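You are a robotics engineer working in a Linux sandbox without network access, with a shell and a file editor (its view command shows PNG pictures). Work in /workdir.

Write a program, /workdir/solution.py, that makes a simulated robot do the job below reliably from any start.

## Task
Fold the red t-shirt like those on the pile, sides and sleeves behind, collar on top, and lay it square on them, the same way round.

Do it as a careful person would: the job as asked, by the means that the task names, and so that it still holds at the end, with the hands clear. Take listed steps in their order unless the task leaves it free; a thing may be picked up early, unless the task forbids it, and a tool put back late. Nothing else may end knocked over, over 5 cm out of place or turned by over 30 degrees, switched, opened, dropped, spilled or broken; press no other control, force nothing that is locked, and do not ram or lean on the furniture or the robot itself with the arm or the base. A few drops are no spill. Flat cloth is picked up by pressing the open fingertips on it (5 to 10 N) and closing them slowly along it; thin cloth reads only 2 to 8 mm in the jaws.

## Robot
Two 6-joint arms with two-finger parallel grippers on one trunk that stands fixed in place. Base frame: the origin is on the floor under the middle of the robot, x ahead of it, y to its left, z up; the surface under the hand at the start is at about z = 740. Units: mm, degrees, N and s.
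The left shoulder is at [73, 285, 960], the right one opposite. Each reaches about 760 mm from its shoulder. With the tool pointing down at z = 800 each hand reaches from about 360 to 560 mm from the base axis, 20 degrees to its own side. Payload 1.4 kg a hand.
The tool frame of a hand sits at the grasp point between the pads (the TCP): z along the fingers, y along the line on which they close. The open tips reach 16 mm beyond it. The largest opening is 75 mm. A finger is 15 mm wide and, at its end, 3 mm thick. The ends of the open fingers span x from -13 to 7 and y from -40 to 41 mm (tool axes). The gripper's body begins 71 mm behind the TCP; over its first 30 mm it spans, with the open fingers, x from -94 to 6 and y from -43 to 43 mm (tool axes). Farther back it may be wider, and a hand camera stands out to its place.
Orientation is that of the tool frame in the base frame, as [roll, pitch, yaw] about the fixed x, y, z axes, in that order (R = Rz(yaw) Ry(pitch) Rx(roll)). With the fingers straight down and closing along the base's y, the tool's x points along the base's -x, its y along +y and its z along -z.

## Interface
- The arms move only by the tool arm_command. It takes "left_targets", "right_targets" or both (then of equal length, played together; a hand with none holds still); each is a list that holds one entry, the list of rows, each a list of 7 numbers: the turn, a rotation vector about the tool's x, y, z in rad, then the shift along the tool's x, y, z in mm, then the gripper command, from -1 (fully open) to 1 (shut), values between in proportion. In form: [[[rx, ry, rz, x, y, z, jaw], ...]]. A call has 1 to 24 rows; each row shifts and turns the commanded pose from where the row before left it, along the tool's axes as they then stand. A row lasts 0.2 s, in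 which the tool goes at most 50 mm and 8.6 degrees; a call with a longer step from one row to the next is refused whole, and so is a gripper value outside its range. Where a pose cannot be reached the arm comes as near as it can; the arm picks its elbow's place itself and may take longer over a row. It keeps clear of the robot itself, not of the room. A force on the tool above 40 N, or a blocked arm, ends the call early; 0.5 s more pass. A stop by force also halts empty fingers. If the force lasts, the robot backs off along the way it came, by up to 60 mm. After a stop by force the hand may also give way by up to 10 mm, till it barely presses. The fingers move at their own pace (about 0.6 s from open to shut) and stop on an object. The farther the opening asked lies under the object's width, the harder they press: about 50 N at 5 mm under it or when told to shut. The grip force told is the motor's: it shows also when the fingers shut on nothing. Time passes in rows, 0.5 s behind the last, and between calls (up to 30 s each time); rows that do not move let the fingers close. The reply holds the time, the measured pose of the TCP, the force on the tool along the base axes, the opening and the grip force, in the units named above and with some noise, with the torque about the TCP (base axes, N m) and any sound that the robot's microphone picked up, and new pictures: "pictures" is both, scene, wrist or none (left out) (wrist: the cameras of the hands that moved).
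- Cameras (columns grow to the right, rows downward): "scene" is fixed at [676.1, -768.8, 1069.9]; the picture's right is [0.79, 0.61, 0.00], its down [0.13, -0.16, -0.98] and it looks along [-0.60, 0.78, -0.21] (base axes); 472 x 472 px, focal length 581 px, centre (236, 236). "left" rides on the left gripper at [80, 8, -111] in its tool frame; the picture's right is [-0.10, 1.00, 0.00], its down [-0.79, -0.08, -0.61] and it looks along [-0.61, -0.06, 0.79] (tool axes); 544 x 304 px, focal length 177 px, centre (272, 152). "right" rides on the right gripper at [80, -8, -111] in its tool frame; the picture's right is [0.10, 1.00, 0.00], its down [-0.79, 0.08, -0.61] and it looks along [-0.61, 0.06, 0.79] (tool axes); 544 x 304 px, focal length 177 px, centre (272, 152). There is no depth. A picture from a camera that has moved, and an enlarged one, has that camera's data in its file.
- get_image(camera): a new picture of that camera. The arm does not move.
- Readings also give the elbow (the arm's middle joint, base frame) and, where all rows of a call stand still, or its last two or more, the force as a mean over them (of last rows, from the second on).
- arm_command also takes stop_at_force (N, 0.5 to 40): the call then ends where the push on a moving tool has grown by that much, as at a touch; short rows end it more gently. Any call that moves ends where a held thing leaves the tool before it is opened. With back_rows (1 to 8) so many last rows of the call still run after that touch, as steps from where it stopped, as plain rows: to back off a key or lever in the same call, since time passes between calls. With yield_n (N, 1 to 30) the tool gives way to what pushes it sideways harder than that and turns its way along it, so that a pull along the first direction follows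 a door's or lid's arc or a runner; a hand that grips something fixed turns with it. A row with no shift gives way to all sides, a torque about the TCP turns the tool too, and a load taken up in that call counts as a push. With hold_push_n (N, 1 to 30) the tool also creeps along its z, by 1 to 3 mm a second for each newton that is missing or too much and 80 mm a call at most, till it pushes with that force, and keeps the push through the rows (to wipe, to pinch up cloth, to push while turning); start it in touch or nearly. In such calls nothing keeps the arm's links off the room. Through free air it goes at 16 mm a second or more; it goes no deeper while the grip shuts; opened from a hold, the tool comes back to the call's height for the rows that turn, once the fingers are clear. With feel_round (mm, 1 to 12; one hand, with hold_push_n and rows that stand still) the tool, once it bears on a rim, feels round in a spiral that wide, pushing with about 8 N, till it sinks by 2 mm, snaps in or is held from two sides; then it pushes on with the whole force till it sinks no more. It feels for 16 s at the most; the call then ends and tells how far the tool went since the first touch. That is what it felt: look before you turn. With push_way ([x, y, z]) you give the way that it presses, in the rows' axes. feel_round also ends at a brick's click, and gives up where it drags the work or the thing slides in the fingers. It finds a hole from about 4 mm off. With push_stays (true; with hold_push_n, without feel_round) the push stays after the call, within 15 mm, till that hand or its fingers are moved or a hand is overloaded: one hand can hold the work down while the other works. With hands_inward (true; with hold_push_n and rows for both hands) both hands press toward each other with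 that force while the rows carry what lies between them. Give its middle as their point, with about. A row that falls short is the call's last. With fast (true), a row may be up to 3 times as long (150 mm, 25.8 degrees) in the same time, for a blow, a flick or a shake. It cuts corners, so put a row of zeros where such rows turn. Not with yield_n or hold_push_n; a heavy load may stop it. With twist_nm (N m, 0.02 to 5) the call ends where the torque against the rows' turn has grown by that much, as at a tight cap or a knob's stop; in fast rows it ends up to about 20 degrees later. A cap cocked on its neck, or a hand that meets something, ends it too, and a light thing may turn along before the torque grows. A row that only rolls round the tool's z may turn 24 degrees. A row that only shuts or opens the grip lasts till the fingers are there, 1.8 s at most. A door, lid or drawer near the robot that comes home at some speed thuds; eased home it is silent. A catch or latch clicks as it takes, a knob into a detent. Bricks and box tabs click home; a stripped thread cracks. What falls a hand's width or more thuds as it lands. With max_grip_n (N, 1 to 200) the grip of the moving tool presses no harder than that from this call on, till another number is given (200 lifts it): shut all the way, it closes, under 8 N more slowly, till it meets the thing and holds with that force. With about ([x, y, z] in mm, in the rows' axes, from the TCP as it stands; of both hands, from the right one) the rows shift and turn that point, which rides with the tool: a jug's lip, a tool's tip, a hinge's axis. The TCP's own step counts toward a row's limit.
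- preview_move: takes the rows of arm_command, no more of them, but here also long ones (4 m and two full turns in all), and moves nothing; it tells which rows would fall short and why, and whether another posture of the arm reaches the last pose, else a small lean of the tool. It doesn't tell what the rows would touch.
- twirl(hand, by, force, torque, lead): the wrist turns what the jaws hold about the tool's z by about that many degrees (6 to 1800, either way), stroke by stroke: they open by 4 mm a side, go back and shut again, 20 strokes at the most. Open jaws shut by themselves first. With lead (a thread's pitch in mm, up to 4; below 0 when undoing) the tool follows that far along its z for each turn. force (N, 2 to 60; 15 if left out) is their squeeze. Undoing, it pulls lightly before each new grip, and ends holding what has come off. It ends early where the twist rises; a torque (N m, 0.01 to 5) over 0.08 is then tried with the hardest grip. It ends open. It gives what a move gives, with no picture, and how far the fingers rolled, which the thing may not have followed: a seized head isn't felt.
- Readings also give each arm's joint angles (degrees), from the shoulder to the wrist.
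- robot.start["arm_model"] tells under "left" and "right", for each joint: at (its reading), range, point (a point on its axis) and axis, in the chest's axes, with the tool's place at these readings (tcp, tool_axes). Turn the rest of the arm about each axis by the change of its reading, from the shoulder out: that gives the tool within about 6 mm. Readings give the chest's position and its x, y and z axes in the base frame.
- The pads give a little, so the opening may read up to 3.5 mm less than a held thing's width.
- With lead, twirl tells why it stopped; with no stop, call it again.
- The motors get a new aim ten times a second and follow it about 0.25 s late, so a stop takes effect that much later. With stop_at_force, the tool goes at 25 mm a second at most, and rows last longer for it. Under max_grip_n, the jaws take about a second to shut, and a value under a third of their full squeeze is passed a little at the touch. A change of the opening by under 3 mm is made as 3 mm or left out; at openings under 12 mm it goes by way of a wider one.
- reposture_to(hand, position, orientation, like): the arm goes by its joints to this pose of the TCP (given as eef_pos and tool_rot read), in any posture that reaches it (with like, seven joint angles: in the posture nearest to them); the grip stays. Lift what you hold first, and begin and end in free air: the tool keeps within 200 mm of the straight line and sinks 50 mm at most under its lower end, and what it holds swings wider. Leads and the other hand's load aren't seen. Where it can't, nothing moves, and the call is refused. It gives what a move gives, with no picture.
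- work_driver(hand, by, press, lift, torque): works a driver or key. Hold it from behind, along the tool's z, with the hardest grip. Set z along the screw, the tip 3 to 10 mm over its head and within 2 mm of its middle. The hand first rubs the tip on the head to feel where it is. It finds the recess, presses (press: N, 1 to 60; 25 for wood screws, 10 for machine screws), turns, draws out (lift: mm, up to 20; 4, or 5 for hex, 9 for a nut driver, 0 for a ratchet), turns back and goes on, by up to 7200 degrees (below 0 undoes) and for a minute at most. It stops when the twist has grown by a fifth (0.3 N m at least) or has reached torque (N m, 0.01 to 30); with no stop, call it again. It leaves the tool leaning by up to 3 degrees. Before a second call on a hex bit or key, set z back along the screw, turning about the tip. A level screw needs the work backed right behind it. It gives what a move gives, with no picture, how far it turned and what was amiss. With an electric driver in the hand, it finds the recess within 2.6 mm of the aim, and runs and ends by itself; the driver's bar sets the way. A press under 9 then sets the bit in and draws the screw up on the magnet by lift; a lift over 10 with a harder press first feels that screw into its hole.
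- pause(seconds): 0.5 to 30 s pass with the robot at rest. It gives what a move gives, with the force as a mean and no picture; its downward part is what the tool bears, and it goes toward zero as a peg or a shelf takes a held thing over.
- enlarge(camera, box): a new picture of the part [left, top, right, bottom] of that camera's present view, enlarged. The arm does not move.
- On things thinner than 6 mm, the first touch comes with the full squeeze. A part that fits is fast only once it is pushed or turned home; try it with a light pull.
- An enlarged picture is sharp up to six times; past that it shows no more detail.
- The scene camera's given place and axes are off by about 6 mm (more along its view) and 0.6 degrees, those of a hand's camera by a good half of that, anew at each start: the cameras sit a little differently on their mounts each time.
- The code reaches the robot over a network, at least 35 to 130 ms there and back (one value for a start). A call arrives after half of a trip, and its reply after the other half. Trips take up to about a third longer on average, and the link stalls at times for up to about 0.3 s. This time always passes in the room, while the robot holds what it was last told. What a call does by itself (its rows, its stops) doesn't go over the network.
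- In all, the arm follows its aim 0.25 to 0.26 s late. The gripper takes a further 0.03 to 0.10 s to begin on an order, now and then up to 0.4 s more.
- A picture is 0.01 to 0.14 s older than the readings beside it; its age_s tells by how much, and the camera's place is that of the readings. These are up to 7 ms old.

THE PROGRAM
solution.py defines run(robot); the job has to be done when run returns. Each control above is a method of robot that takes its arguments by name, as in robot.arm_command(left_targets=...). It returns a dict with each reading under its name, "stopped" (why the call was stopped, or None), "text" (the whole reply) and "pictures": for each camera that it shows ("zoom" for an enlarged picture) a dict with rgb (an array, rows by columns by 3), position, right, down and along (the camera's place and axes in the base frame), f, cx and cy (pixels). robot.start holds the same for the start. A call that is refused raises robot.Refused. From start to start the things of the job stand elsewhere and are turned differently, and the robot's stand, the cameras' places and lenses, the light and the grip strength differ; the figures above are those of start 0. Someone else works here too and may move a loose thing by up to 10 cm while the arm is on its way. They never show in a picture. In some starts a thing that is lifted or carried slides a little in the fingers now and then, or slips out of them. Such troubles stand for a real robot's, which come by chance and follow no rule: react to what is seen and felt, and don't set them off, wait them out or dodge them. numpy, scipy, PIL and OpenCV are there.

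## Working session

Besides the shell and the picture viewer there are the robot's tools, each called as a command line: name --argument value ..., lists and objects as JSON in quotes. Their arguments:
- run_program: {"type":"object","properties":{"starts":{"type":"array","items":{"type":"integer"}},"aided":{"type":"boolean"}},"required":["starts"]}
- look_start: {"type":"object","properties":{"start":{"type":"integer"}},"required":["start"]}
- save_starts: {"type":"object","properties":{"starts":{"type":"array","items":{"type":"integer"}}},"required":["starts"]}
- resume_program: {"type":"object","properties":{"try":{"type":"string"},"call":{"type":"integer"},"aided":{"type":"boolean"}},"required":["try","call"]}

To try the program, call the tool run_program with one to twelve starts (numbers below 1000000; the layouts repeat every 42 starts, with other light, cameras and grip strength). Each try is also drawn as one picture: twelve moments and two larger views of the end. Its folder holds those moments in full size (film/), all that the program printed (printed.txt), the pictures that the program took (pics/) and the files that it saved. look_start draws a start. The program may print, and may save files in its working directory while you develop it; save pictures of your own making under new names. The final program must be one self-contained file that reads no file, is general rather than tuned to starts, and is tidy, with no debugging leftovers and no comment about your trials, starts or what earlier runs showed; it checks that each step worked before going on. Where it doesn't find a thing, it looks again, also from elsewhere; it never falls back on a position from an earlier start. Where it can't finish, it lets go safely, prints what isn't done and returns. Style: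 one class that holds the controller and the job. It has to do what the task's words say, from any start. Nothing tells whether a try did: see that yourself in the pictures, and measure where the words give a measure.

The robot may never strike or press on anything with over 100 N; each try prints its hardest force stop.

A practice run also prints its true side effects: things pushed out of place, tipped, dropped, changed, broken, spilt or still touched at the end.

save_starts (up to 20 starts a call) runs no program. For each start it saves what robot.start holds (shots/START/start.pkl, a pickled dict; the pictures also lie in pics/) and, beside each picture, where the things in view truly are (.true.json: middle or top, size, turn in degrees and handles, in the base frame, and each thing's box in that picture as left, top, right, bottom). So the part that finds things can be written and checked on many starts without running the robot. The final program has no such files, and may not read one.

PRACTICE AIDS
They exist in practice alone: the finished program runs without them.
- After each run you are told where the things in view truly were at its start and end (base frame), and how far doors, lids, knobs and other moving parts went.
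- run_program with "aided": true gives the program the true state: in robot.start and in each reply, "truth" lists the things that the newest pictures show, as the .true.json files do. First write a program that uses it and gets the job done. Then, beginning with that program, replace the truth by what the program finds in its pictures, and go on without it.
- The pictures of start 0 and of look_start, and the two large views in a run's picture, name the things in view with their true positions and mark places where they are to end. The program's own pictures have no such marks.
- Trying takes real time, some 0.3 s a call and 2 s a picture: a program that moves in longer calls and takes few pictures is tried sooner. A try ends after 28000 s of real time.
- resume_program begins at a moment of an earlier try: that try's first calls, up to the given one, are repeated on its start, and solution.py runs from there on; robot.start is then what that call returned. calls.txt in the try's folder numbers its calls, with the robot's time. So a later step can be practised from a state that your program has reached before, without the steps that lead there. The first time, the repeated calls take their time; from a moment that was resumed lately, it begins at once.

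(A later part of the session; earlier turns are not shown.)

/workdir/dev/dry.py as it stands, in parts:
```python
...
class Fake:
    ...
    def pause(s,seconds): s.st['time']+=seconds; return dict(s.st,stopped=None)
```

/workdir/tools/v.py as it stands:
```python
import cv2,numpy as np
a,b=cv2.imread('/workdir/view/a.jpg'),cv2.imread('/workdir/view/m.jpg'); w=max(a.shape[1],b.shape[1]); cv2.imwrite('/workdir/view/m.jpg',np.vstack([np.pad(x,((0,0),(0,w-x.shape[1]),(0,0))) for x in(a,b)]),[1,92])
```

```bash
cd /workdir; for s in 145 146 147 148 149 150 151 152 153 154 156; do echo "== $s"; grep -E "halve|packet|lift|end |pat |Error|Setback" runs/018_start$s/log.txt | cut -c1-200; done; cat tools/ch.py tools/mm.py
```

```text
== 145
258 halve Q [ 338. -280.  740.] 8 [-93, -43, 0] 13
270 halve pinch l [33, 66, 24] slide [ 5.  1. -6.] r 603 t 5.0 3.5 56.1
274 halve pinch r [36, -64, 19] slide [  3.   5. -13.] r 259 t 4.6 3.8 56.4
278 halve hem -120 [[102, -18, 12], [83, -153, 6], [-91, 8, 186], [-84, -41, 175], [-149, 12, 221]] [[-119, 66, 231], [-121, -64, 233]]
279 halve hem -136.5 [[82, -19, 12], [65, -153, 5], [-107, 8, 192], [-99, -39, 180], [-165, 11, 226]] [[-137, 66, 237], [-137, -67, 236]]
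282 halve laid 59.5 [[85, -18, 10], [62, -154, 6], [49, 11, 14], [61, -36, 5], [30, 12, 39]]
290 packet size [58. 52. 64. 71. 77.] [101. 129. 175. 150. 135.] 225.0 top 782.0
304 lift pinch l [-31, 62, 24] slide [ 4. -5. -8.] r 628 t 8.9 6.6 35.2
317 lift pinch r [-29, -62, 20] slide [ -4.  -3. -13.] r 393 t 13.4 5.9 56.1
324 lift [[-98, 64, 237], [-101, -64, 235]] [[-81, -6, 206], [-30, -42, 153], [-82, 26, 179], [-113, -6, 168], [-73, 17, 226]] [6.3, 5.6]
327 lift [[70, 63, 26], [70, -61, 27]] [[23, -1, 4], [26, -39, 4], [3, 6, 7], [4, 11, 4], [92, 19, 14]] [6.3, 5.6]
344 end [[-52, 351, 179], [-61, -381, 186]] [[23, -1, 4], [26, -39, 4], [2, 6, 7], [4, 11, 4], [97, 17, 4]] [0.0, 50.4]
344 end box [[-86, 81, 11], [-93, -66, 22], [95, -60, 4], [92, 95, 17]] 833.0 [0, 1, -8]
362 end [[-53, 353, 180], [-66, -383, 183]] [[23, -2, 4], [26, -39, 4], [2, 7, 6], [4, 11, 4], [97, 17, 4]] [0.0, 70.3]
362 end box [[-89, 81, 8], [-99, -65, 18], [95, -60, 3], [94, 95, 18]] 828.0 [0, 1, -8]
== 146
252 halve Q [ 338. -280.  740.] 9 [-102, -40, 0] 13
261 halve pinch l [33, 74, 25] slide [ -5.  -0. -11.] r 599 t 4.5 3.6 39.5
264 halve pinch r [33, -57, 19] slide [  2.   4. -12.] r 248 t 3.8 3.2 45.2
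268 halve hem -120 [[88, -39, 10], [101, -119, 11], [-88, 28, 146], [-71, -39, 180], [-143, -5, 204]] [[-119, 66, 232], [-121, -66, 234]]
269 halve hem -138.5 [[69, -38, 10], [81, -117, 11], [-104, 30, 150], [-89, -35, 182], [-161, -7, 207]] [[-138, 66, 236], [-137, -67, 237]]
272 halve laid 53.0 [[67, -37, 7], [79, -120, 13], [2, 40, 23], [40, -43, 9], [22, 0, 38]]
285 packet size [56. 64. 75. 85. 89.] [ 78. 122. 117. 111. 102.] 216.0 top 790.0
301 lift pinch l [-31, 61, 23] slide [-7. -2. -4.] r 635 t 9.0 5.0 52.2
315 lift pinch r [-32, -62, 21] slide [ -3.  -3. -14.] r 380 t 13.4 2.9 23.9
321 lift [[-99, 62, 236], [-101, -65, 237]] [[-27, -18, 14], [-87, -86, 236], [-117, 44, 96], [-77, 46, 122], [-74, 21, 240]] [5.0, 2.9]
324 lift [[67, 60, 29], [66, -61, 26]] [[-8, -31, 4], [81, -81, 23], [-57, 59, 42], [-32, 52, 4], [80, 17, 39]] [5.0, 2.9]
340 end [[-36, 372, 187], [-32, -366, 183]] [[-8, -30, 4], [71, -92, 8], [-58, 61, 40], [-32, 52, 4], [90, 8, 21]] [0.0, 29.9]
340 end box [[-80, 94, 12], [-58, -97, 12], [68, -97, -2], [131, 65, 8]] 844.0 [4, 4, -8]
362 end [[-34, 370, 186], [-34, -366, 178]] [[-9, -31, 4], [55, -104, -10], [-57, 66, 25], [-32, 52, 4], [90, 9, 21]] [0.0, 69.8]
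362 end box [[-60, -98, 7], [55, -104, -10], [129, 70, 8], [-82, 94, 7]] 829.0 [4, 4, -8]
== 147
280 halve Q [ 338.  -287.6  740. ] -8 [-121, -53, 0] -7
290 halve pinch l [35, 68, 26] slide [  0.   0. -13.] r 595 t 4.4 4.3 59.9
298 halve pinch r [34, -63, 20] slide [  3.   5. -14.] r 199 t 8.7 8.0 6.3
302 halve hem -120 [[121, 97, 12], [89, -94, 22], [-49, -31, 143], [-48, 35, 163], [-145, 4, 220]] [[-120, 65, 231], [-120, -65, 233]]
304 halve hem -149.0 [[77, 105, 12], [52, -88, 22], [-74, -36, 145], [-81, 36, 165], [-174, 4, 221]] [[-150, 65, 235], [-148, -66, 236]]
306 halve laid 50.5 [[79, 105, 13], [54, -85, 9], [28, -30, 4], [25, 58, 5], [26, 6, 42]]
324 packet size [ 82. 124. 119. 106. 102.] [ 82.  93. 102. 101. 101.] 246.0 top 795.0
  stopped lift stopped in row 9 (left hand): the arm was blocked (arm near the other arm); the commanded pose is now the meas
    if s.FIN=='E': s.transfer(*s.halve(neck))
    raise Setback(reply["stopped"].split(";")[0])
core.Setback: stopped in row 9 (left hand): the arm was blocked (arm near the other arm)
== 148
324 halve Q [ 338.  -285.8  740. ] -8 [-146, -65, 0] -8
331 halve pinch l [36, 67, 70] slide [0. 0. 0.] r 597 t 0.8 52.2 0.2
334 halve pinch r [34, -62, 26] slide [  1.   4. -18.] r 179 t 3.8 4.3 46.6
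343 halve pinch l [38, 69, 69] slide [0. 0. 0.] r 596 t 0.8 57.4 0.0
348 halve pinch r [40, -63, 27] slide [  4.   7. -18.] r 185 t 4.9 4.7 55.1
355 halve pinch l [46, 67, 61] slide [ 0.  0. -0.] r 601 t 0.7 64.3 0.1
364 halve pinch r [47, -63, 20] slide [  3.   9. -12.] r 191 t 9.0 6.1 38.6
    if s.FIN=='E': s.transfer(*s.halve(neck))
  File "solution.py", line 60, in halve
    raise Setback("the fingers catch no cloth")
core.Setback: the fingers catch no cloth
== 149
277 halve Q [ 338. -280.  740.] 5 [-118, -31, 0] -1
290 halve pinch l [34, 74, 22] slide [ 1.  1. -8.] r 591 t 8.4 6.7 8.5
299 halve pinch r [35, -58, 20] slide [  2.   5. -12.] r 216 t 8.6 6.5 12.5
302 halve hem -120 [[96, -3, 12], [97, -67, 31], [-92, 23, 164], [-80, -32, 174], [-142, 4, 221]] [[-120, 65, 229], [-120, -65, 236]]
303 halve hem -140.5 [[75, 2, 12], [75, -62, 31], [-111, 25, 165], [-95, -27, 176], [-161, 3, 221]] [[-140, 66, 232], [-139, -65, 235]]
306 halve laid 53.0 [[76, 2, 9], [73, -60, 20], [18, 30, 14], [41, -26, 8], [31, 5, 36]]
321 packet size [64. 56. 55. 56. 59.] [111. 120. 127. 132. 136.] 227.0 top 787.0
341 lift pinch l [-27, 61, 25] slide [-3. -0. -1.] r 648 t 14.2 4.3 52.3
349 lift pinch r [-26, -62, 22] slide [ -6.   0. -13.] r 371 t 8.6 8.6 52.3
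356 lift [[-98, 63, 240], [-96, -66, 234]] [[-117, 44, 155], [-105, -48, 244], [-121, 40, 187], [-126, 27, 126], [-72, 5, 218]] [4.3, 8.6]
359 lift [[74, 67, 27], [75, -61, 27]] [[-11, 46, 25], [68, -43, 40], [17, 48, 24], [-40, 29, 33], [101, 11, 11]] [4.3, 8.6]
377 end [[-54, 373, 186], [-19, -366, 183]] [[-12, 46, 25], [80, -37, 32], [16, 48, 25], [-40, 29, 33], [103, 11, 4]] [0.0, 60.5]
377 end box [[-99, 73, 23], [-60, -111, 26], [116, -53, 21], [65, 100, 14]] 828.0 [3, 3, -8]
398 end [[-55, 371, 184], [-23, -364, 187]] [[-11, 45, 22], [80, -37, 32], [15, 48, 20], [-40, 28, 27], [103, 11, 4]] [0.0, 69.6]
398 end box [[-108, 58, 13], [-60, -111, 25], [117, -53, 21], [80, 93, 16]] 826.0 [3, 3, -8]
== 150
324 halve Q [ 338. -280.  740.] -8 [-74, -59, 0] -10
335 halve pinch l [35, 86, 25] slide [ 2. -3. -8.] r 619 t 4.2 2.4 36.7
  stopped halve stopped in row 10 (right hand): the held thing left the tool; the commanded pose is now the measured one
341 halve pinch r [33, -46, 21] slide [  4.   7. -12.] r 239 t 5.7 6.4 45.6
344 halve hem -120 [[89, 11, 22], [94, -110, 16], [-98, 11, 155], [-60, 46, 170], [-148, -15, 207]] [[-119, 66, 230], [-121, -67, 234]]
346 halve hem -135.5 [[77, 10, 22], [83, -110, 15], [-112, 10, 158], [-75, 55, 166], [-164, -13, 209]] [[-136, 67, 234], [-135, -66, 236]]
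349 halve laid 66.0 [[75, 4, 15], [82, -109, 16], [14, 11, 21], [45, 45, 7], [26, -14, 33]]
367 packet size [ 85.  91.  97. 104. 104.] [ 94. 105.  93.  86.  81.] 206.0 top 799.0
389 lift pinch l [-29, 64, 26] slide [ 1. -7. -9.] r 635 t 13.4 8.4 26.3
393 lift pinch r [-31, -67, 21] slide [ -3.  -1. -14.] r 352 t 4.5 8.4 36.0
400 lift [[-99, 68, 236], [-98, -70, 236]] [[-60, -51, 40], [-94, -81, 247], [-101, 35, 176], [-89, 69, 220], [-103, 5, 267]] [8.4, 8.0]
403 lift [[60, 67, 28], [62, -67, 27]] [[-42, -45, 4], [68, -78, 38], [39, 31, 4], [69, 72, 14], [56, 5, 57]] [8.4, 8.0]
423 end [[-79, 389, 184], [-34, -343, 184]] [[-43, -45, 4], [96, -83, 15], [47, 34, 4], [84, 78, 3], [157, 5, -1]] [0.0, 30.0]
423 end box [[-89, -46, 4], [139, -77, -10], [143, 91, 18], [-54, 112, 6]] 825.0 [-2, 3, -8]
445 end [[-78, 388, 184], [-34, -342, 183]] [[-43, -45, 4], [95, -84, 15], [47, 34, 4], [84, 78, 3], [156, 5, -3]] [0.0, 70.0]
445 end box [[-89, -46, 4], [138, -76, -13], [143, 91, 17], [-54, 113, 7]] 824.0 [-2, 3, -8]
== 151
287 halve Q [ 338. -280.  740.] -2 [-100, -50, 0] 2
299 halve pinch l [34, 65, 25] slide [ 3. -2. -8.] r 599 t 8.8 6.6 7.0
305 halve pinch r [33, -65, 21] slide [  3.   3. -15.] r 230 t 5.5 3.6 32.3
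308 halve hem -120 [[108, -24, 9], [107, -125, 7], [-88, 27, 146], [-71, -42, 179], [-144, 10, 216]] [[-118, 64, 226], [-120, -65, 232]]
309 halve hem -151.5 [[60, -17, 9], [61, -118, 7], [-123, 32, 153], [-102, -36, 187], [-176, 11, 223]] [[-152, 67, 236], [-150, -65, 237]]
312 halve laid 38.5 [[60, -17, 9], [65, -113, 7], [-1, 35, 23], [47, 29, 8], [15, 9, 40]]
325 packet size [67. 64. 67. 77. 86.] [ 80. 121. 119. 117. 114.] 225.0 top 794.0
336 lift pinch l [-29, 64, 26] slide [-1. -3. -8.] r 625 t 5.3 5.1 47.4
345 lift pinch r [-27, -66, 22] slide [  2.   1. -15.] r 327 t 8.8 8.1 22.8
351 lift [[-97, 65, 236], [-99, -69, 232]] [[-64, -102, 0], [-87, -84, 249], [-87, 40, 175], [-55, 82, 119], [-81, 20, 262]] [4.8, 7.8]
354 lift [[71, 69, 28], [73, -63, 29]] [[-59, -95, -8], [87, -81, 46], [9, 17, 10], [14, 95, -12], [91, 26, 55]] [4.5, 7.8]
368 end [[-12, 374, 183], [-89, -347, 184]] [[-59, -95, -8], [105, -81, 27], [8, 17, 10], [14, 95, -12], [117, 19, 26]] [0.0, 50.1]
368 end box [[-59, 74, 16], [-80, -98, -3], [108, -90, 21], [123, 79, 17]] 838.0 [3, -1, -8]
388 end [[-12, 376, 185], [-90, -349, 182]] [[-59, -96, -8], [108, -82, 22], [8, 16, 10], [14, 95, -12], [117, 19, 26]] [0.0, 70.2]
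388 end box [[-59, 74, 15], [-80, -98, -3], [109, -92, 16], [123, 79, 17]] 835.0 [3, -1, -8]
== 152
276 halve Q [ 338. -280.  740.] 1 [-111, -54, 0] 5
291 halve pinch l [33, 62, 24] slide [ 2.  3. -8.] r 603 t 8.8 8.7 5.7
295 halve pinch r [33, -68, 20] slide [  0.   3. -13.] r 229 t 4.1 4.6 42.5
299 halve hem -120 [[102, -17, 12], [78, -122, 27], [-104, 27, 162], [-73, 24, 168], [-141, 9, 211]] [[-119, 63, 227], [-121, -65, 234]]
300 halve hem -134.0 [[87, -15, 11], [61, -119, 26], [-117, 29, 168], [-87, 28, 174], [-155, 10, 216]] [[-133, 67, 232], [-134, -65, 236]]
303 halve laid 60.0 [[88, -16, 13], [62, -119, 17], [24, 25, 14], [72, -6, 15], [34, 11, 30]]
314 packet size [64. 68. 73. 81. 92.] [102. 113. 120. 108. 104.] 226.0 top 784.0
326 lift pinch l [-30, 60, 25] slide [ -2.  -3. -10.] r 636 t 6.6 5.2 49.8
330 lift pinch r [-29, -62, 20] slide [ -2.  -2. -15.] r 386 t 4.4 6.7 29.4
336 lift [[-97, 64, 236], [-100, -65, 237]] [[-82, -107, -14], [-169, -120, -22], [-110, 6, 150], [-60, 20, 145], [-94, 12, 255]] [5.2, 6.7]
340 lift [[67, 64, 28], [70, -60, 27]] [[-62, -110, 25], [-169, -116, -17], [2, 4, 4], [19, 37, 3], [76, 14, 48]] [5.2, 6.7]
354 end [[-36, 381, 184], [-72, -350, 184]] [[-62, -110, 24], [-169, -116, -17], [2, 4, 4], [19, 37, 3], [100, 14, 28]] [0.0, 60.0]
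354 end box [[-176, -44, -8], [-162, -127, -36], [104, -60, 16], [99, 92, 33]] 837.0 [1, 3, -8]
371 end [[-39, 379, 181], [-70, -351, 180]] [[-49, -110, 20], [-170, -115, -17], [2, 4, 4], [19, 37, 3], [100, 12, 27]] [0.0, 69.9]
371 end box [[-177, -43, -11], [-162, -127, -37], [104, -61, 16], [102, 91, 33]] 837.0 [1, 3, -8]
== 153
325 halve Q [ 338. -280.  740.] -2 [-103, -46, 0] -1
338 halve pinch l [35, 72, 25] slide [  4.  -3. -11.] r 597 t 9.2 7.2 6.6
347 halve pinch r [33, -58, 21] slide [  2.   3. -14.] r 225 t 8.9 8.1 8.7
351 halve hem -120 [[82, 37, 12], [68, -96, 13], [-101, 9, 212], [-78, 22, 226], [-145, -1, 206]] [[-120, 67, 224], [-119, -64, 234]]
355 halve laid 46.0 [[82, 36, 14], [69, -92, 12], [53, -6, 14], [87, 13, 41], [20, -2, 36]]
364 packet size [113. 113. 107. 103.  98.] [ 74.  82.  92.  99. 104.] 210.0 top 806.0
373 lift pinch l [-25, 62, 23] slide [  3.  -3. -10.] r 603 t 4.6 3.2 51.9
382 lift pinch r [-24, -62, 21] slide [ -2.  -1. -12.] r 334 t 9.3 8.7 10.4
388 lift [[-98, 63, 234], [-98, -65, 234]] [[-71, 15, 193], [-18, 51, 10], [-98, -22, 205], [-67, 1, 13], [-76, -51, 250]] [3.2, 8.1]
392 lift [[67, 63, 28], [66, -61, 26]] [[75, 10, 4], [-10, 50, 4], [55, -17, 10], [-62, 2, 4], [87, -46, 42]] [3.2, 8.1]
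406 end [[-115, 358, 183], [17, -367, 182]] [[75, 9, 4], [-10, 50, 4], [55, -17, 13], [-62, 2, 4], [117, -40, 11]] [0.0, 40.0]
406 end box [[-113, -18, 19], [103, -105, -7], [140, -67, 1], [-56, 109, -5]] 851.0 [3, 2, -8]
428 end [[-116, 360, 184], [14, -363, 181]] [[75, 9, 7], [-10, 50, 4], [55, -18, 12], [-62, 1, 4], [117, -40, 11]] [0.0, 70.2]
428 end box [[-114, -19, 16], [89, -109, -4], [140, -67, 1], [-48, 112, -13]] 838.0 [3, 2, -8]
== 154
283 lift pinch l [34, 81, 25] slide [ 2.  3. -8.] r 596 t 4.5 4.5 58.3
292 lift pinch r [35, -50, 21] slide [ -3.   2. -12.] r 231 t 8.8 3.4 26.3
299 lift [[-28, 66, 404], [-27, -69, 407]] [[0, 18, 55], [39, -14, 40], [0, -34, 327], [18, 2, 366], [-65, -10, 395]] [4.4, 3.4]
302 lift [[-133, 68, 211], [-135, -61, 211]] [[6, 51, 17], [22, -26, 13], [-102, -33, 121], [-90, -4, 161], [-166, -3, 190]] [4.4, 3.2]
304 lift [[45, 67, 33], [44, -70, 33]] [[18, 52, 7], [17, -29, 4], [14, -39, 18], [36, 7, 3], [12, -7, 40]] [4.5, 3.4]
323 end [[-62, 384, 183], [-39, -353, 183]] [[16, 52, 8], [15, -27, 4], [12, -39, 21], [35, 7, 3], [115, -26, 3]] [0.0, 30.4]
323 end box [[-117, 106, 22], [-102, -93, 22], [117, -69, 32], [114, 77, 14]] 828.0 [-2, 1, -8]
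345 end [[-60, 384, 183], [-41, -352, 184]] [[15, 52, 8], [15, -27, 4], [12, -40, 21], [35, 7, 3], [115, -26, 2]] [0.0, 70.5]
345 end box [[-103, -93, 20], [118, -69, 30], [115, 77, 13], [-117, 106, 22]] 821.0 [-2, 1, -8]
== 156
290 lift pinch l [34, 64, 25] slide [ -0.   5. -10.] r 601 t 8.6 7.0 5.8
294 lift pinch r [32, -64, 20] slide [  2.   4. -13.] r 219 t 4.1 3.4 47.4
301 lift [[-28, 66, 407], [-31, -67, 407]] [[27, 1, 53], [10, -71, 44], [13, 9, 343], [-10, 44, 355], [-62, 12, 396]] [3.6, 3.4]
303 lift [[-135, 65, 211], [-132, -63, 211]] [[19, -5, 7], [13, -71, 12], [-93, 5, 127], [-117, 45, 146], [-166, 13, 203]] [3.6, 3.4]
306 lift [[48, 65, 35], [45, -68, 33]] [[30, -7, 7], [19, -80, 4], [18, -6, 17], [19, 48, 19], [24, 13, 48]] [3.6, 3.4]
321 end [[-3, 404, 183], [-95, -323, 180]] [[29, -6, 7], [19, -80, 4], [17, -7, 20], [17, 48, 23], [97, 10, 4]] [0.0, 30.4]
321 end box [[-111, 56, 18], [-105, -130, 2], [112, -60, 18], [98, 86, 14]] 831.0 [4, 1, -8]
343 end [[0, 407, 183], [-94, -321, 182]] [[30, -6, 7], [19, -80, 4], [17, -7, 20], [17, 48, 22], [98, 10, 4]] [0.0, 70.5]
343 end box [[-112, 55, 16], [-105, -130, 1], [113, -61, 18], [100, 85, 14]] 824.0 [4, 1, -8]
"""charts of saved views: ch.py cols scale files"""
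import sys,pickle; sys.path[:0]=['/workdir/dev','/workdir/tools']
from core import *
def load(f):
    d=pickle.load(open(f.replace('.png','.pkl'),'rb')); d['view']=View(**d['view']); return d
def px(p): return (int(p[0]-CHART_ORIGIN[0]),int(p[1]-CHART_ORIGIN[1]))
def crop(im,x=(190,740),y=(-640,-100)): return np.ascontiguousarray(im[y[0]+1060:y[1]+1060,x[0]-100:x[1]-100].transpose(1,0,2)[::-1,::-1,::-1])
def grid(ims,cols,scale,names=None):
    ims=[cv2.resize(i,None,fx=scale,fy=scale,interpolation=cv2.INTER_AREA) for i in ims]
    if names:
        for i,n in zip(ims,names): cv2.putText(i,n,(3,13),0,.45,(0,255,255),1)
    ims+=[0*ims[0]]*(-len(ims)%cols); cv2.imwrite('/workdir/view/m.jpg',np.vstack([np.hstack(ims[i:i+cols]) for i in range(0,len(ims),cols)]),[1,88])
def name(f): return f.split('start')[-1][:-4]
if __name__=='__main__':
    ims=[]
    for f in sys.argv[3:]:
        d=load(f); end='_end' in f or '_pile' in f; rgb=chart(d['view'],800 if end else TABLE+4)[0]; T=d['things'].get('shirt')
        if T:
            for c in T['own_corners']+[T['neck']]: cv2.circle(rgb,px(np.array(c)+d['off']),3,(0,255,0),1)
        ims.append(crop(rgb,(190,550),(-220,160)) if end else crop(rgb))
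    grid(ims,int(sys.argv[1]),float(sys.argv[2]),[name(f) for f in sys.argv[3:]])
"""equal-height montage: mm.py cols height files"""
import sys,cv2,numpy as np
cols=int(sys.argv[1]); H=int(sys.argv[2]); ims=[]
for f in sys.argv[3:]:
    im=cv2.imread(f)
    if im is None: continue
    k=min(H/im.shape[0],1560/cols/im.shape[1]); im=cv2.resize(im,None,fx=k,fy=k,interpolation=cv2.INTER_AREA)
    cv2.putText(im,f.split('start')[-1][:-4],(3,13),0,0.45,(0,255,255),1); ims.append(im)
rows=[]
for i in range(0,len(ims),cols):
    r=ims[i:i+cols]; h=max(x.shape[0] for x in r); rows.append(np.hstack([np.pad(x,((0,h-x.shape[0]),(0,2),(0,0))) for x in r]))
w=max(r.shape[1] for r in rows); cv2.imwrite('/workdir/view/m.jpg',np.vstack([np.pad(r,((0,2),(0,w-r.shape[1]),(0,0))) for r in rows]),[1,88])
```

```bash
cd /workdir; F=""; for s in 145 146 149 150 151 152 153 154 156; do F="$F $(ls runs/018_start$s/*_end.pkl | tail -1)"; done; python3 tools/ch.py 5 0.8 $F; cp view/m.jpg view/a.jpg; F=""; for s in 145 146 149 150 151 152 153 154 156; do F="$F $(ls runs/018_start$s/*_end_scene.png | tail -1)"; done; python3 tools/mm.py 5 300 $F; python3 tools/v.py
```

```text
(no output)
```

View /workdir/view/m.jpg

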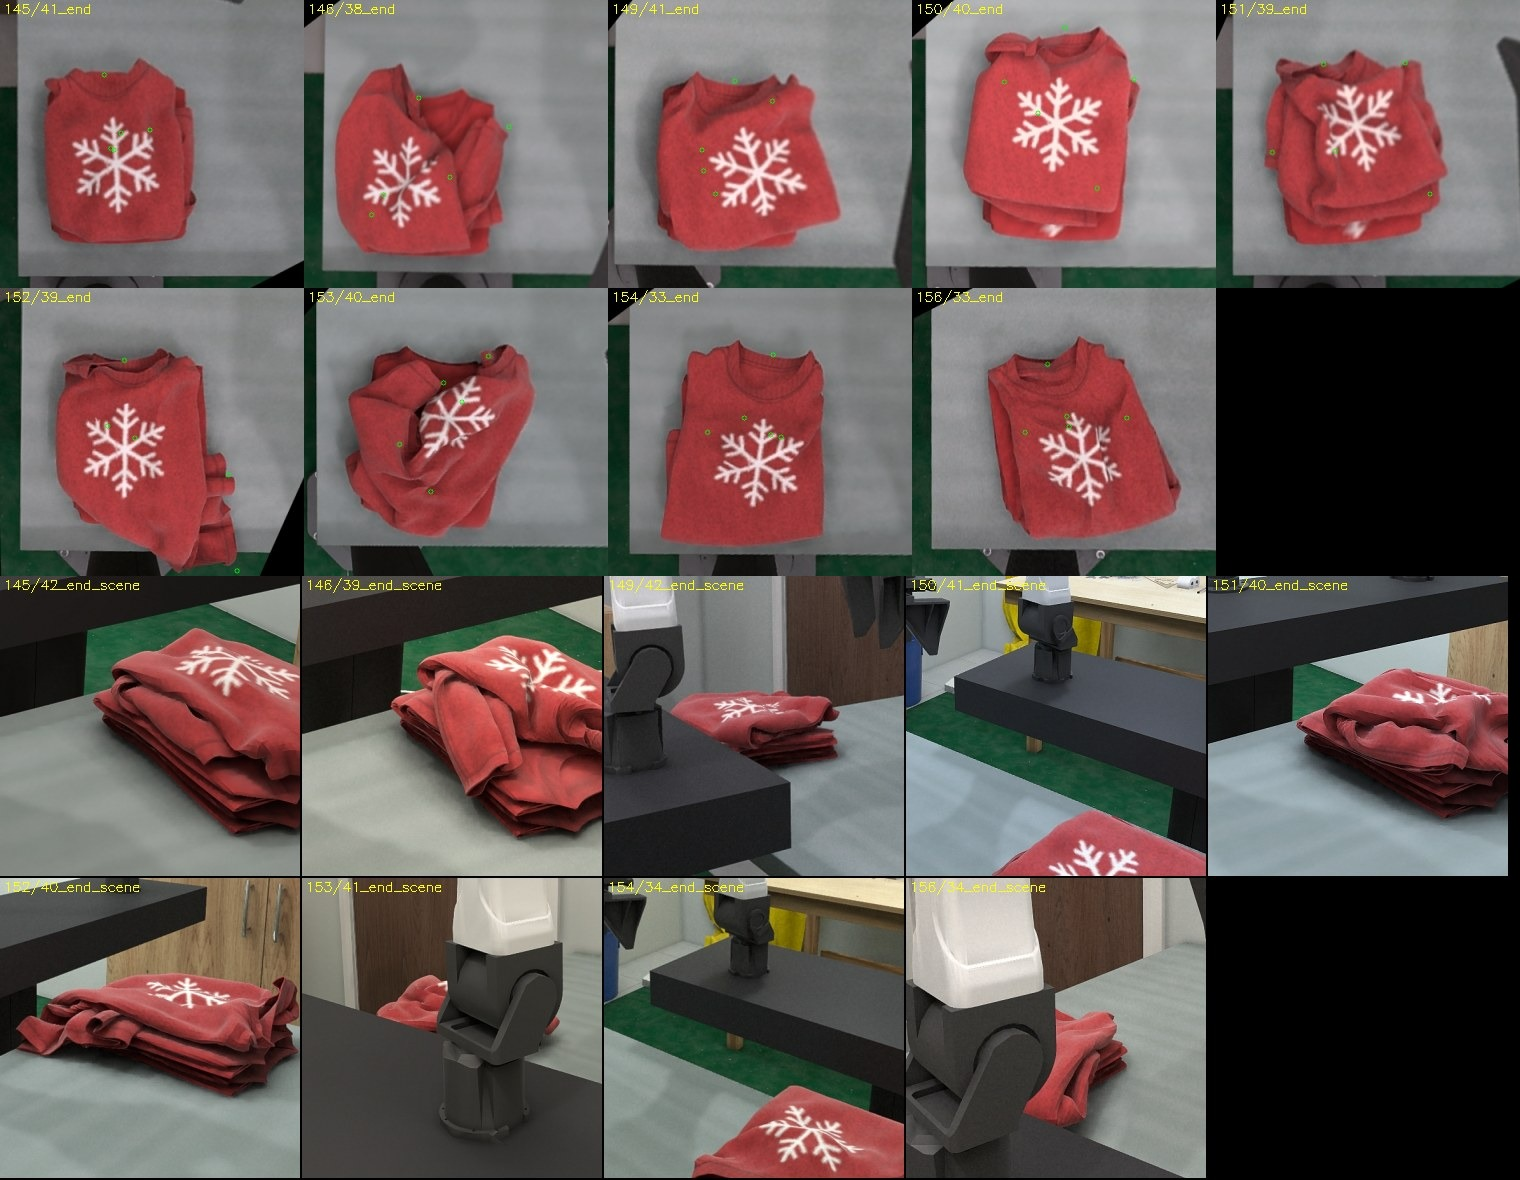

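```bash
cd /workdir; F=""; for s in 145 146 147 149 150 151 152 153; do F="$F $(ls runs/018_start$s/*_strip.pkl runs/018_start$s/*_drag.pkl 2>/dev/null| sort -t/ -k3 | tail -1)"; done; for s in 145 146 147 149 150 151 152 153; do F="$F $(ls runs/018_start$s/*_packet.pkl | tail -1)"; done; python3 tools/ch.py 4 0.7 $F
```

```text
(no output)
```

View /workdir/view/m.jpg

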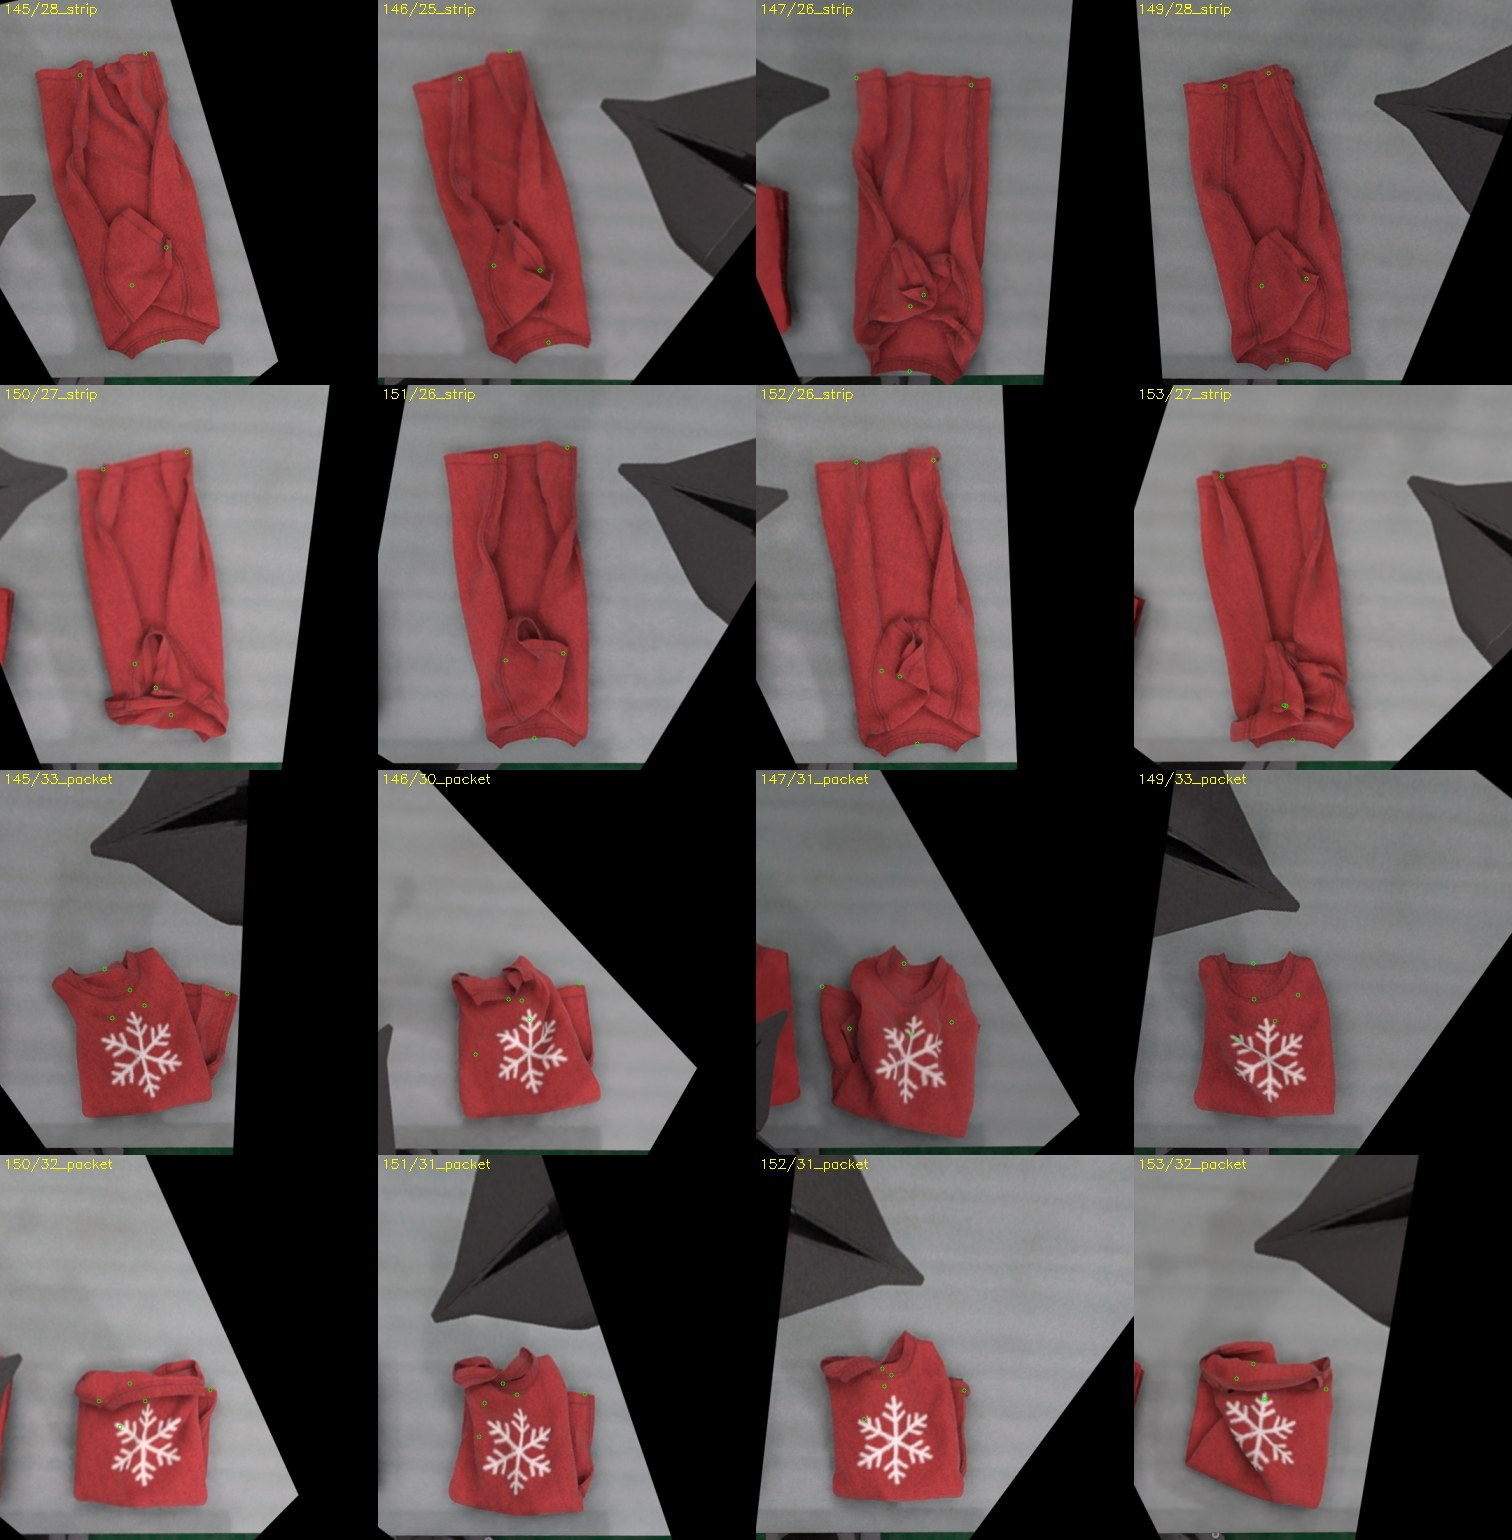

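```bash
cd /workdir; ls runs | sed 's/_start.*//' | uniq -c | tr '\n' ' '; echo; for d in $(ls -d runs/* | awk -F_ '!s[$1]++'); do echo $d $(tail -1 $d/trace.txt 2>/dev/null | cut -c1-40); done; nproc; free -g | head -2; which gcc g++ cc clang; python3 -c "import mujoco" ; python3 -c "import numba"; F=""; for s in $(seq 133 144); do F="$F $(ls runs/017_start$s/*_end.pkl 2>/dev/null| tail -1)"; done;  python3 tools/ch.py 5 0.8 $F
```

```text
      1 002       1 005       1 006       3 007       1 008       1 009      12 010      12 011      12 012      12 013      12 014      12 015      12 016      12 017      12 018 
runs/002_start1
runs/005_start0
runs/006_start42
runs/007_start126 16 sim 30.9 (+0.0) real 261 (+1) L [294.
runs/008_start0
runs/009_start0
runs/010_start48 26 sim 37.9 (+0.0) real 209 (+1) L [405.
runs/011_start60 45 sim 66.6 (+0.0) real 1139 (+1) L [301
runs/012_start72 28 arm cal 54.7 81 L [302, 367, 962] [0.
runs/013_start84 103 enl flat 168.7 1047 L [399, -1, 1001
runs/014_start100 98 enl flat 172.9 1903 L [382, 70, 1000]
runs/015_start108 149 arm back 253.2 1835 L [303, 365, 961
runs/016_start120 71 arm lay 118.1 870 L [419, -81, 1196]
runs/017_start133 279 arm basket 512.7 7075 L [311, 371, 9
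runs/018_start145 204 enl end 362.3 3682 L [299, 362, 959]
2
               total        used        free      shared  buff/cache   available
Mem:               3           0           3           0           0           3which: no gcc in (/usr/local/sbin:/usr/local/bin:/usr/sbin:/usr/bin:/sbin:/bin)
which: no g++ in (/usr/local/sbin:/usr/local/bin:/usr/sbin:/usr/bin:/sbin:/bin)
which: no cc in (/usr/local/sbin:/usr/local/bin:/usr/sbin:/usr/bin:/sbin:/bin)
which: no clang in (/usr/local/sbin:/usr/local/bin:/usr/sbin:/usr/bin:/sbin:/bin)
Traceback (most recent call last):
  File "<string>", line 1, in <module>
    import numba
ModuleNotFoundError: No module named 'numba'
```

View /workdir/view/m.jpg

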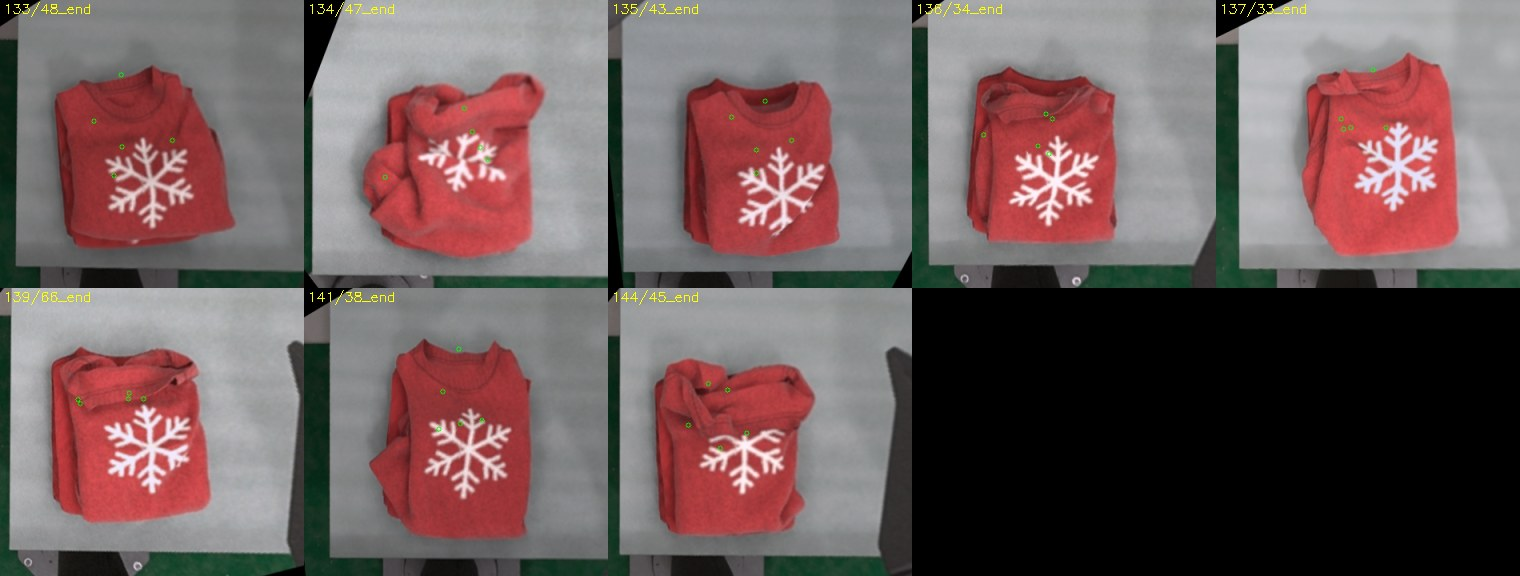

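```bash
cd /workdir; python3 -c "import mujoco; print(mujoco.__version__)"; for s in 154 156; do grep " lift " runs/018_start$s/trace.txt | cut -c1-30 | tail -30 | tr '\n' ';'; echo; done; F=""; for s in 154 156; do F="$F $(ls runs/018_start$s/*_strip.png | tail -1) $(ls runs/018_start$s/*_lift*.png)"; done; python3 tools/mm.py 5 330 $F
```

```text
3.10.0
157 arm lift 277.7 2695 L [261;158 arm lift 278.7 2702 L [261;159 arm lift 283.2 2767 L [264;160 arm lift 292.0 2932 L [265;161 arm lift 293.1 2948 L [263;162 arm lift 296.3 3011 L [334;163 arm lift 299.4 3060 L [327;164 enl lift 299.4 3062 L [327;165 arm lift 301.7 3087 L [223;166 enl lift 301.7 3089 L [223;167 arm lift 304.2 3119 L [401;168 get lift 304.2 3121 L [401;169 get lift 304.2 3124 L [401;170 arm lift 310.0 3226 L [402;171 arm lift 311.8 3261 L [483;
159 arm lift 279.8 2655 L [251;160 arm lift 280.9 2662 L [251;161 arm lift 289.5 2779 L [256;162 arm lift 293.6 2838 L [256;163 arm lift 294.9 2853 L [254;164 arm lift 298.1 2890 L [325;165 arm lift 301.1 2943 L [322;166 enl lift 301.1 2945 L [322;167 arm lift 303.4 2983 L [217;168 enl lift 303.4 2984 L [217;169 arm lift 305.8 3016 L [398;170 get lift 305.8 3018 L [398;171 get lift 305.8 3020 L [398;172 arm lift 306.9 3033 L [398;173 arm lift 308.7 3050 L [478;
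```

View /workdir/view/m.jpg

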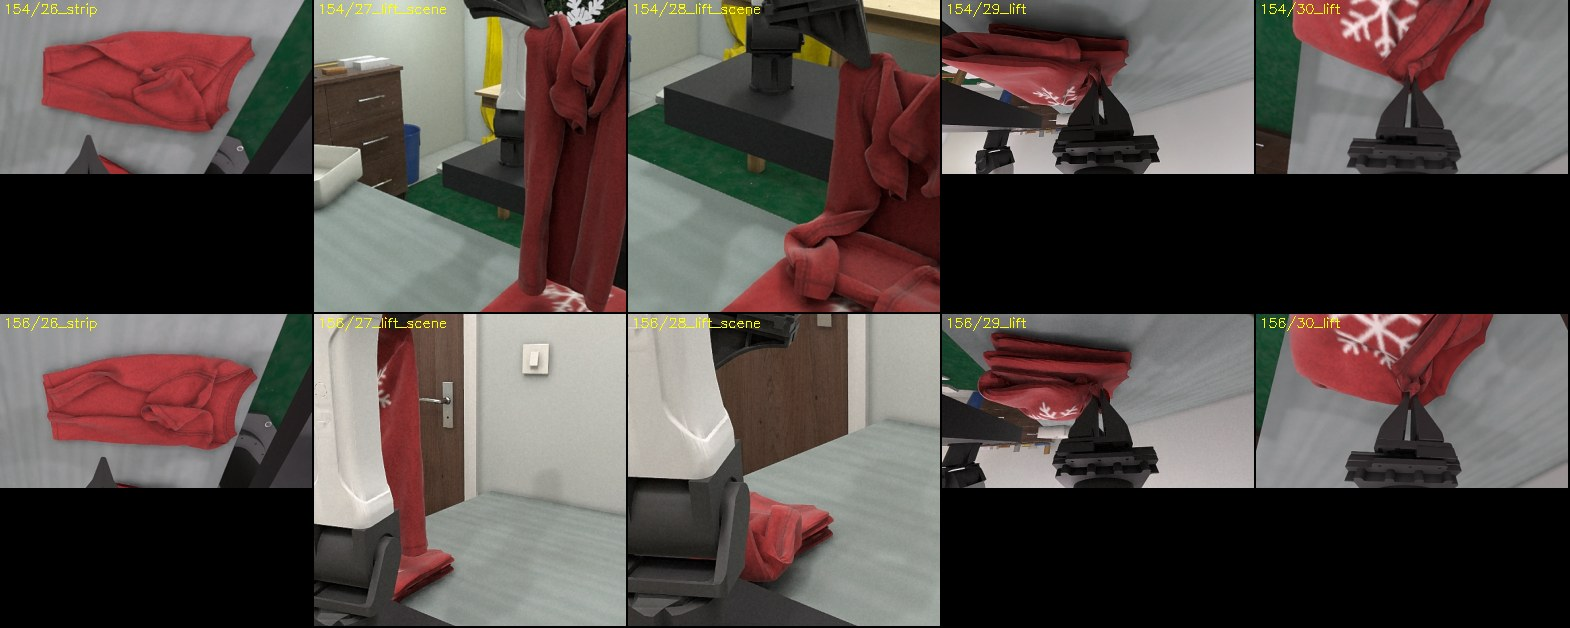

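```bash
cd /workdir; cat > solution.py <<'E'
import subprocess
def run(robot):
    now=lambda: subprocess.run(['date','+%T'],capture_output=True,text=True).stdout.strip()
    print('begin',now(),robot.start['time'])
    for _ in range(3): robot.pause(seconds=3)
    print('end',now())
E
head -12 runs/018_start154/calls.txt | cut -c1-120
```

```text
1 2.6 s arm_command
2 6.4 s arm_command
3 7.5 s pause
4 7.5 s get_image
5 10.5 s arm_command
6 11.6 s pause
7 11.6 s get_image
8 13.2 s arm_command
9 14.3 s pause
10 14.4 s get_image
11 19.7 s arm_command
12 20.8 s pause
```

resume_program --try "018_start154" --call 6 --aided true

```text
start 154: the program ran to its end; ended at 22 s after 3 calls; force stops 0; side effects: none; picture: runs/019_start154/film.png
truly, at the start (base frame, mm): red t-shirt middle [435.0, -354.0, 776.0], its own corners (two of the hem, then the upper outer ends) [[423.0, -276.0, 745.0], [438.0, -347.0, 745.0], [341.0, -412.0, 745.0], [507.0, -293.0, 745.0]], the middle of its top edge [419.0, -440.0, 749.0], 21% lying open; folded red t-shirt middle [350.0, -20.0, 771.0], turned -92.0 degrees; folded red t-shirt middle [360.0, -19.0, 750.0], turned -94.0 degrees; shirt basket middle [425.0, -352.0, 780.0], turned -175.0 degrees
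truly, at the end (base frame, mm): red t-shirt middle [435.0, -354.0, 776.0], its own corners (two of the hem, then the upper outer ends) [[423.0, -276.0, 745.0], [438.0, -347.0, 745.0], [341.0, -412.0, 745.0], [507.0, -293.0, 745.0]], the middle of its top edge [419.0, -440.0, 749.0], 21% lying open; shirt basket middle [425.0, -352.0, 780.0], turned -175.0 degrees; folded red t-shirt middle [350.0, -20.0, 771.0], turned -92.0 degrees; folded red t-shirt middle [360.0, -19.0, 750.0], turned -94.0 degrees
begin 04:12:55 11.6
end 04:13:07
```

resume_program --try "018_start156" --call 6 --aided true

```text
start 156: the program ran to its end; ended at 22 s after 3 calls; force stops 0; side effects: none; picture: runs/020_start156/film.png
truly, at the start (base frame, mm): red t-shirt middle [444.0, -332.0, 776.0], its own corners (two of the hem, then the upper outer ends) [[413.0, -259.0, 745.0], [445.0, -324.0, 745.0], [367.0, -411.0, 745.0], [498.0, -255.0, 745.0]], the middle of its top edge [449.0, -419.0, 749.0], 20% lying open; folded red t-shirt middle [362.0, -36.0, 771.0], turned -83.0 degrees; folded red t-shirt middle [373.0, -27.0, 750.0], turned -86.0 degrees; shirt basket middle [434.0, -332.0, 780.0], turned -161.0 degrees
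truly, at the end (base frame, mm): red t-shirt middle [444.0, -332.0, 776.0], its own corners (two of the hem, then the upper outer ends) [[413.0, -259.0, 745.0], [445.0, -324.0, 745.0], [367.0, -411.0, 745.0], [498.0, -255.0, 745.0]], the middle of its top edge [449.0, -419.0, 749.0], 20% lying open; shirt basket middle [434.0, -332.0, 780.0], turned -161.0 degrees; folded red t-shirt middle [362.0, -36.0, 771.0], turned -83.0 degrees; folded red t-shirt middle [373.0, -27.0, 750.0], turned -86.0 degrees
begin 04:14:12 11.4
end 04:14:21
```

```bash
cd /workdir; cat tools/flap.py; python3 tools/flap.py shake 018 | cut -c1-200; F=""; for s in 148 150 153 155; do F="$F $(ls runs/018_start$s/*_first.pkl runs/018_start$s/*_flat.pkl)"; done; python3 tools/ch.py 6 0.48 $F
```

```text
import sys,re,glob,numpy as np
def rows(d):
    for l in open(d+'/trace.txt'):
        a=l.split(); m=re.search(r'L (\[.*?\]) (\[.*?\]) (\S+) (\S+) R (\[.*?\]) (\[.*?\]) (\S+) (\S+) \| (\[\[.*?\]\]) (\[.*?\])',l)
        if m: yield int(a[0]),a[2],float(a[3]),np.array(eval(m[1])),np.array(eval(m[5])),float(m[3]),float(m[7]),np.array(eval(m[9])),np.array(eval(m[10]))
if __name__=='__main__':
  tag=sys.argv[1]
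  for d in sorted(sum((glob.glob(f'runs/{b}_*') for b in sys.argv[2:]),[])):
    out=[];seen=0
    for n,t,T,L,R,ol,orr,C,N in rows(d):
        if t==tag:
            seen=1
            if ol<45 and orr<45 and np.linalg.norm(L-R)<300:
                v=(L-R)*[1,1,0]; v=v/np.linalg.norm(v); u=np.array([v[1],-v[0],0]); m=(L+R)/2
                out.append('z%3d %3d:%4d,%4d'%(m[2]-740,np.linalg.norm(L-R),(N-m)@u,(N-m)[2]))
        elif seen: break
    print(d[5:8],d[-3:],' | '.join(out[-9:]))
018 145 z 10 259: -57,  -2 | z 21 264: -53, -11 | z397 262: -37, -42 | z376 270: -33, -40 | z 68 261: -41, -36 | z 18 269: -49, -12 | z 17 276: -56, -15 | z 82 283: -31, -80
018 146 z 10 264: -61,  -6 | z 22 265: -58, -18 | z393 262: -24, -56 | z378 270: -19, -57 | z 68 263: -36, -46 | z 19 271: -46, -17 | z 17 273: -56, -15 | z 83 279: -34, -81
018 147 z  9 264: -60,  -7 | z 16 263: -59, -11 | z393 261: -41, -43 | z376 267: -39, -42 | z 65 266: -48, -32 | z 22 267: -53, -18 | z 18 274: -71, -16 | z 84 275: -50, -82
018 148 z 13 263: -56,  -9 | z 19 262: -57, -14 | z395 262: -33, -45 | z376 270: -36, -40 | z 68 265: -40, -40 | z 19 267: -50, -12 | z 18 271: -57, -12 | z 83 274: -36, -78
018 149 z  9 261: -61,  -4 | z 21 263: -58, -13 | z397 268: -43, -45 | z374 270: -33, -46 | z 70 262: -34, -49 | z 16 272: -49, -13 | z 16 271: -59, -14 | z 81 274: -36, -79
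018 150 z  8 261: -60,  -6 | z 19 261: -60, -17 | z396 263: -27, -53 | z377 271: -23, -49 | z 61 267: -33, -45 | z 24 269: -25, -22 | z 23 271: -28, -21 | z 86 273:  -4, -84
018 151 z 10 262: -61,  -7 | z 20 263: -59, -15 | z393 258: -30, -57 | z377 270: -36, -46 | z 67 267: -36, -43 | z 18 267: -52, -16 | z 17 270: -61, -15 | z 83 271: -37, -81
018 152 z  9 266: -58,  -6 | z 22 264: -58, -17 | z396 266: -41, -44 | z379 270: -34, -42 | z 64 269: -40, -35 | z 19 268: -52, -17 | z 18 269: -61, -16 | z 83 270: -38, -81
018 153 z  9 262: -61,  -7 | z 20 265: -59, -17 | z395 263: -28, -57 | z378 269: -34, -50 | z 62 270: -32, -44 | z 23 269: -37, -21 | z 23 271: -40, -21 | z 86 273: -18, -84
018 154 z 10 260: -57,  -6 | z 22 262: -56, -16 | z394 263: -31, -48 | z377 271: -25, -47 | z 68 267: -38, -33 | z 19 269: -45, -16 | z 18 270: -61, -16 | z 84 275: -36, -82
018 155 z  9 262: -60,  -6 | z 24 259: -60, -22 | z393 264: -22, -53 | z378 268: -21, -52 | z 66 267: -31, -45 | z 19 271: -27, -17 | z 19 271: -31, -17 | z 84 274:  -5, -82
018 156 z  9 262: -63,  -5 | z 15 264: -60, -12 | z393 259: -34, -54 | z378 268: -31, -48 | z 62 266: -39, -41 | z 23 271: -46, -20 | z 22 273: -65, -20 | z 86 275: -44, -84
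```

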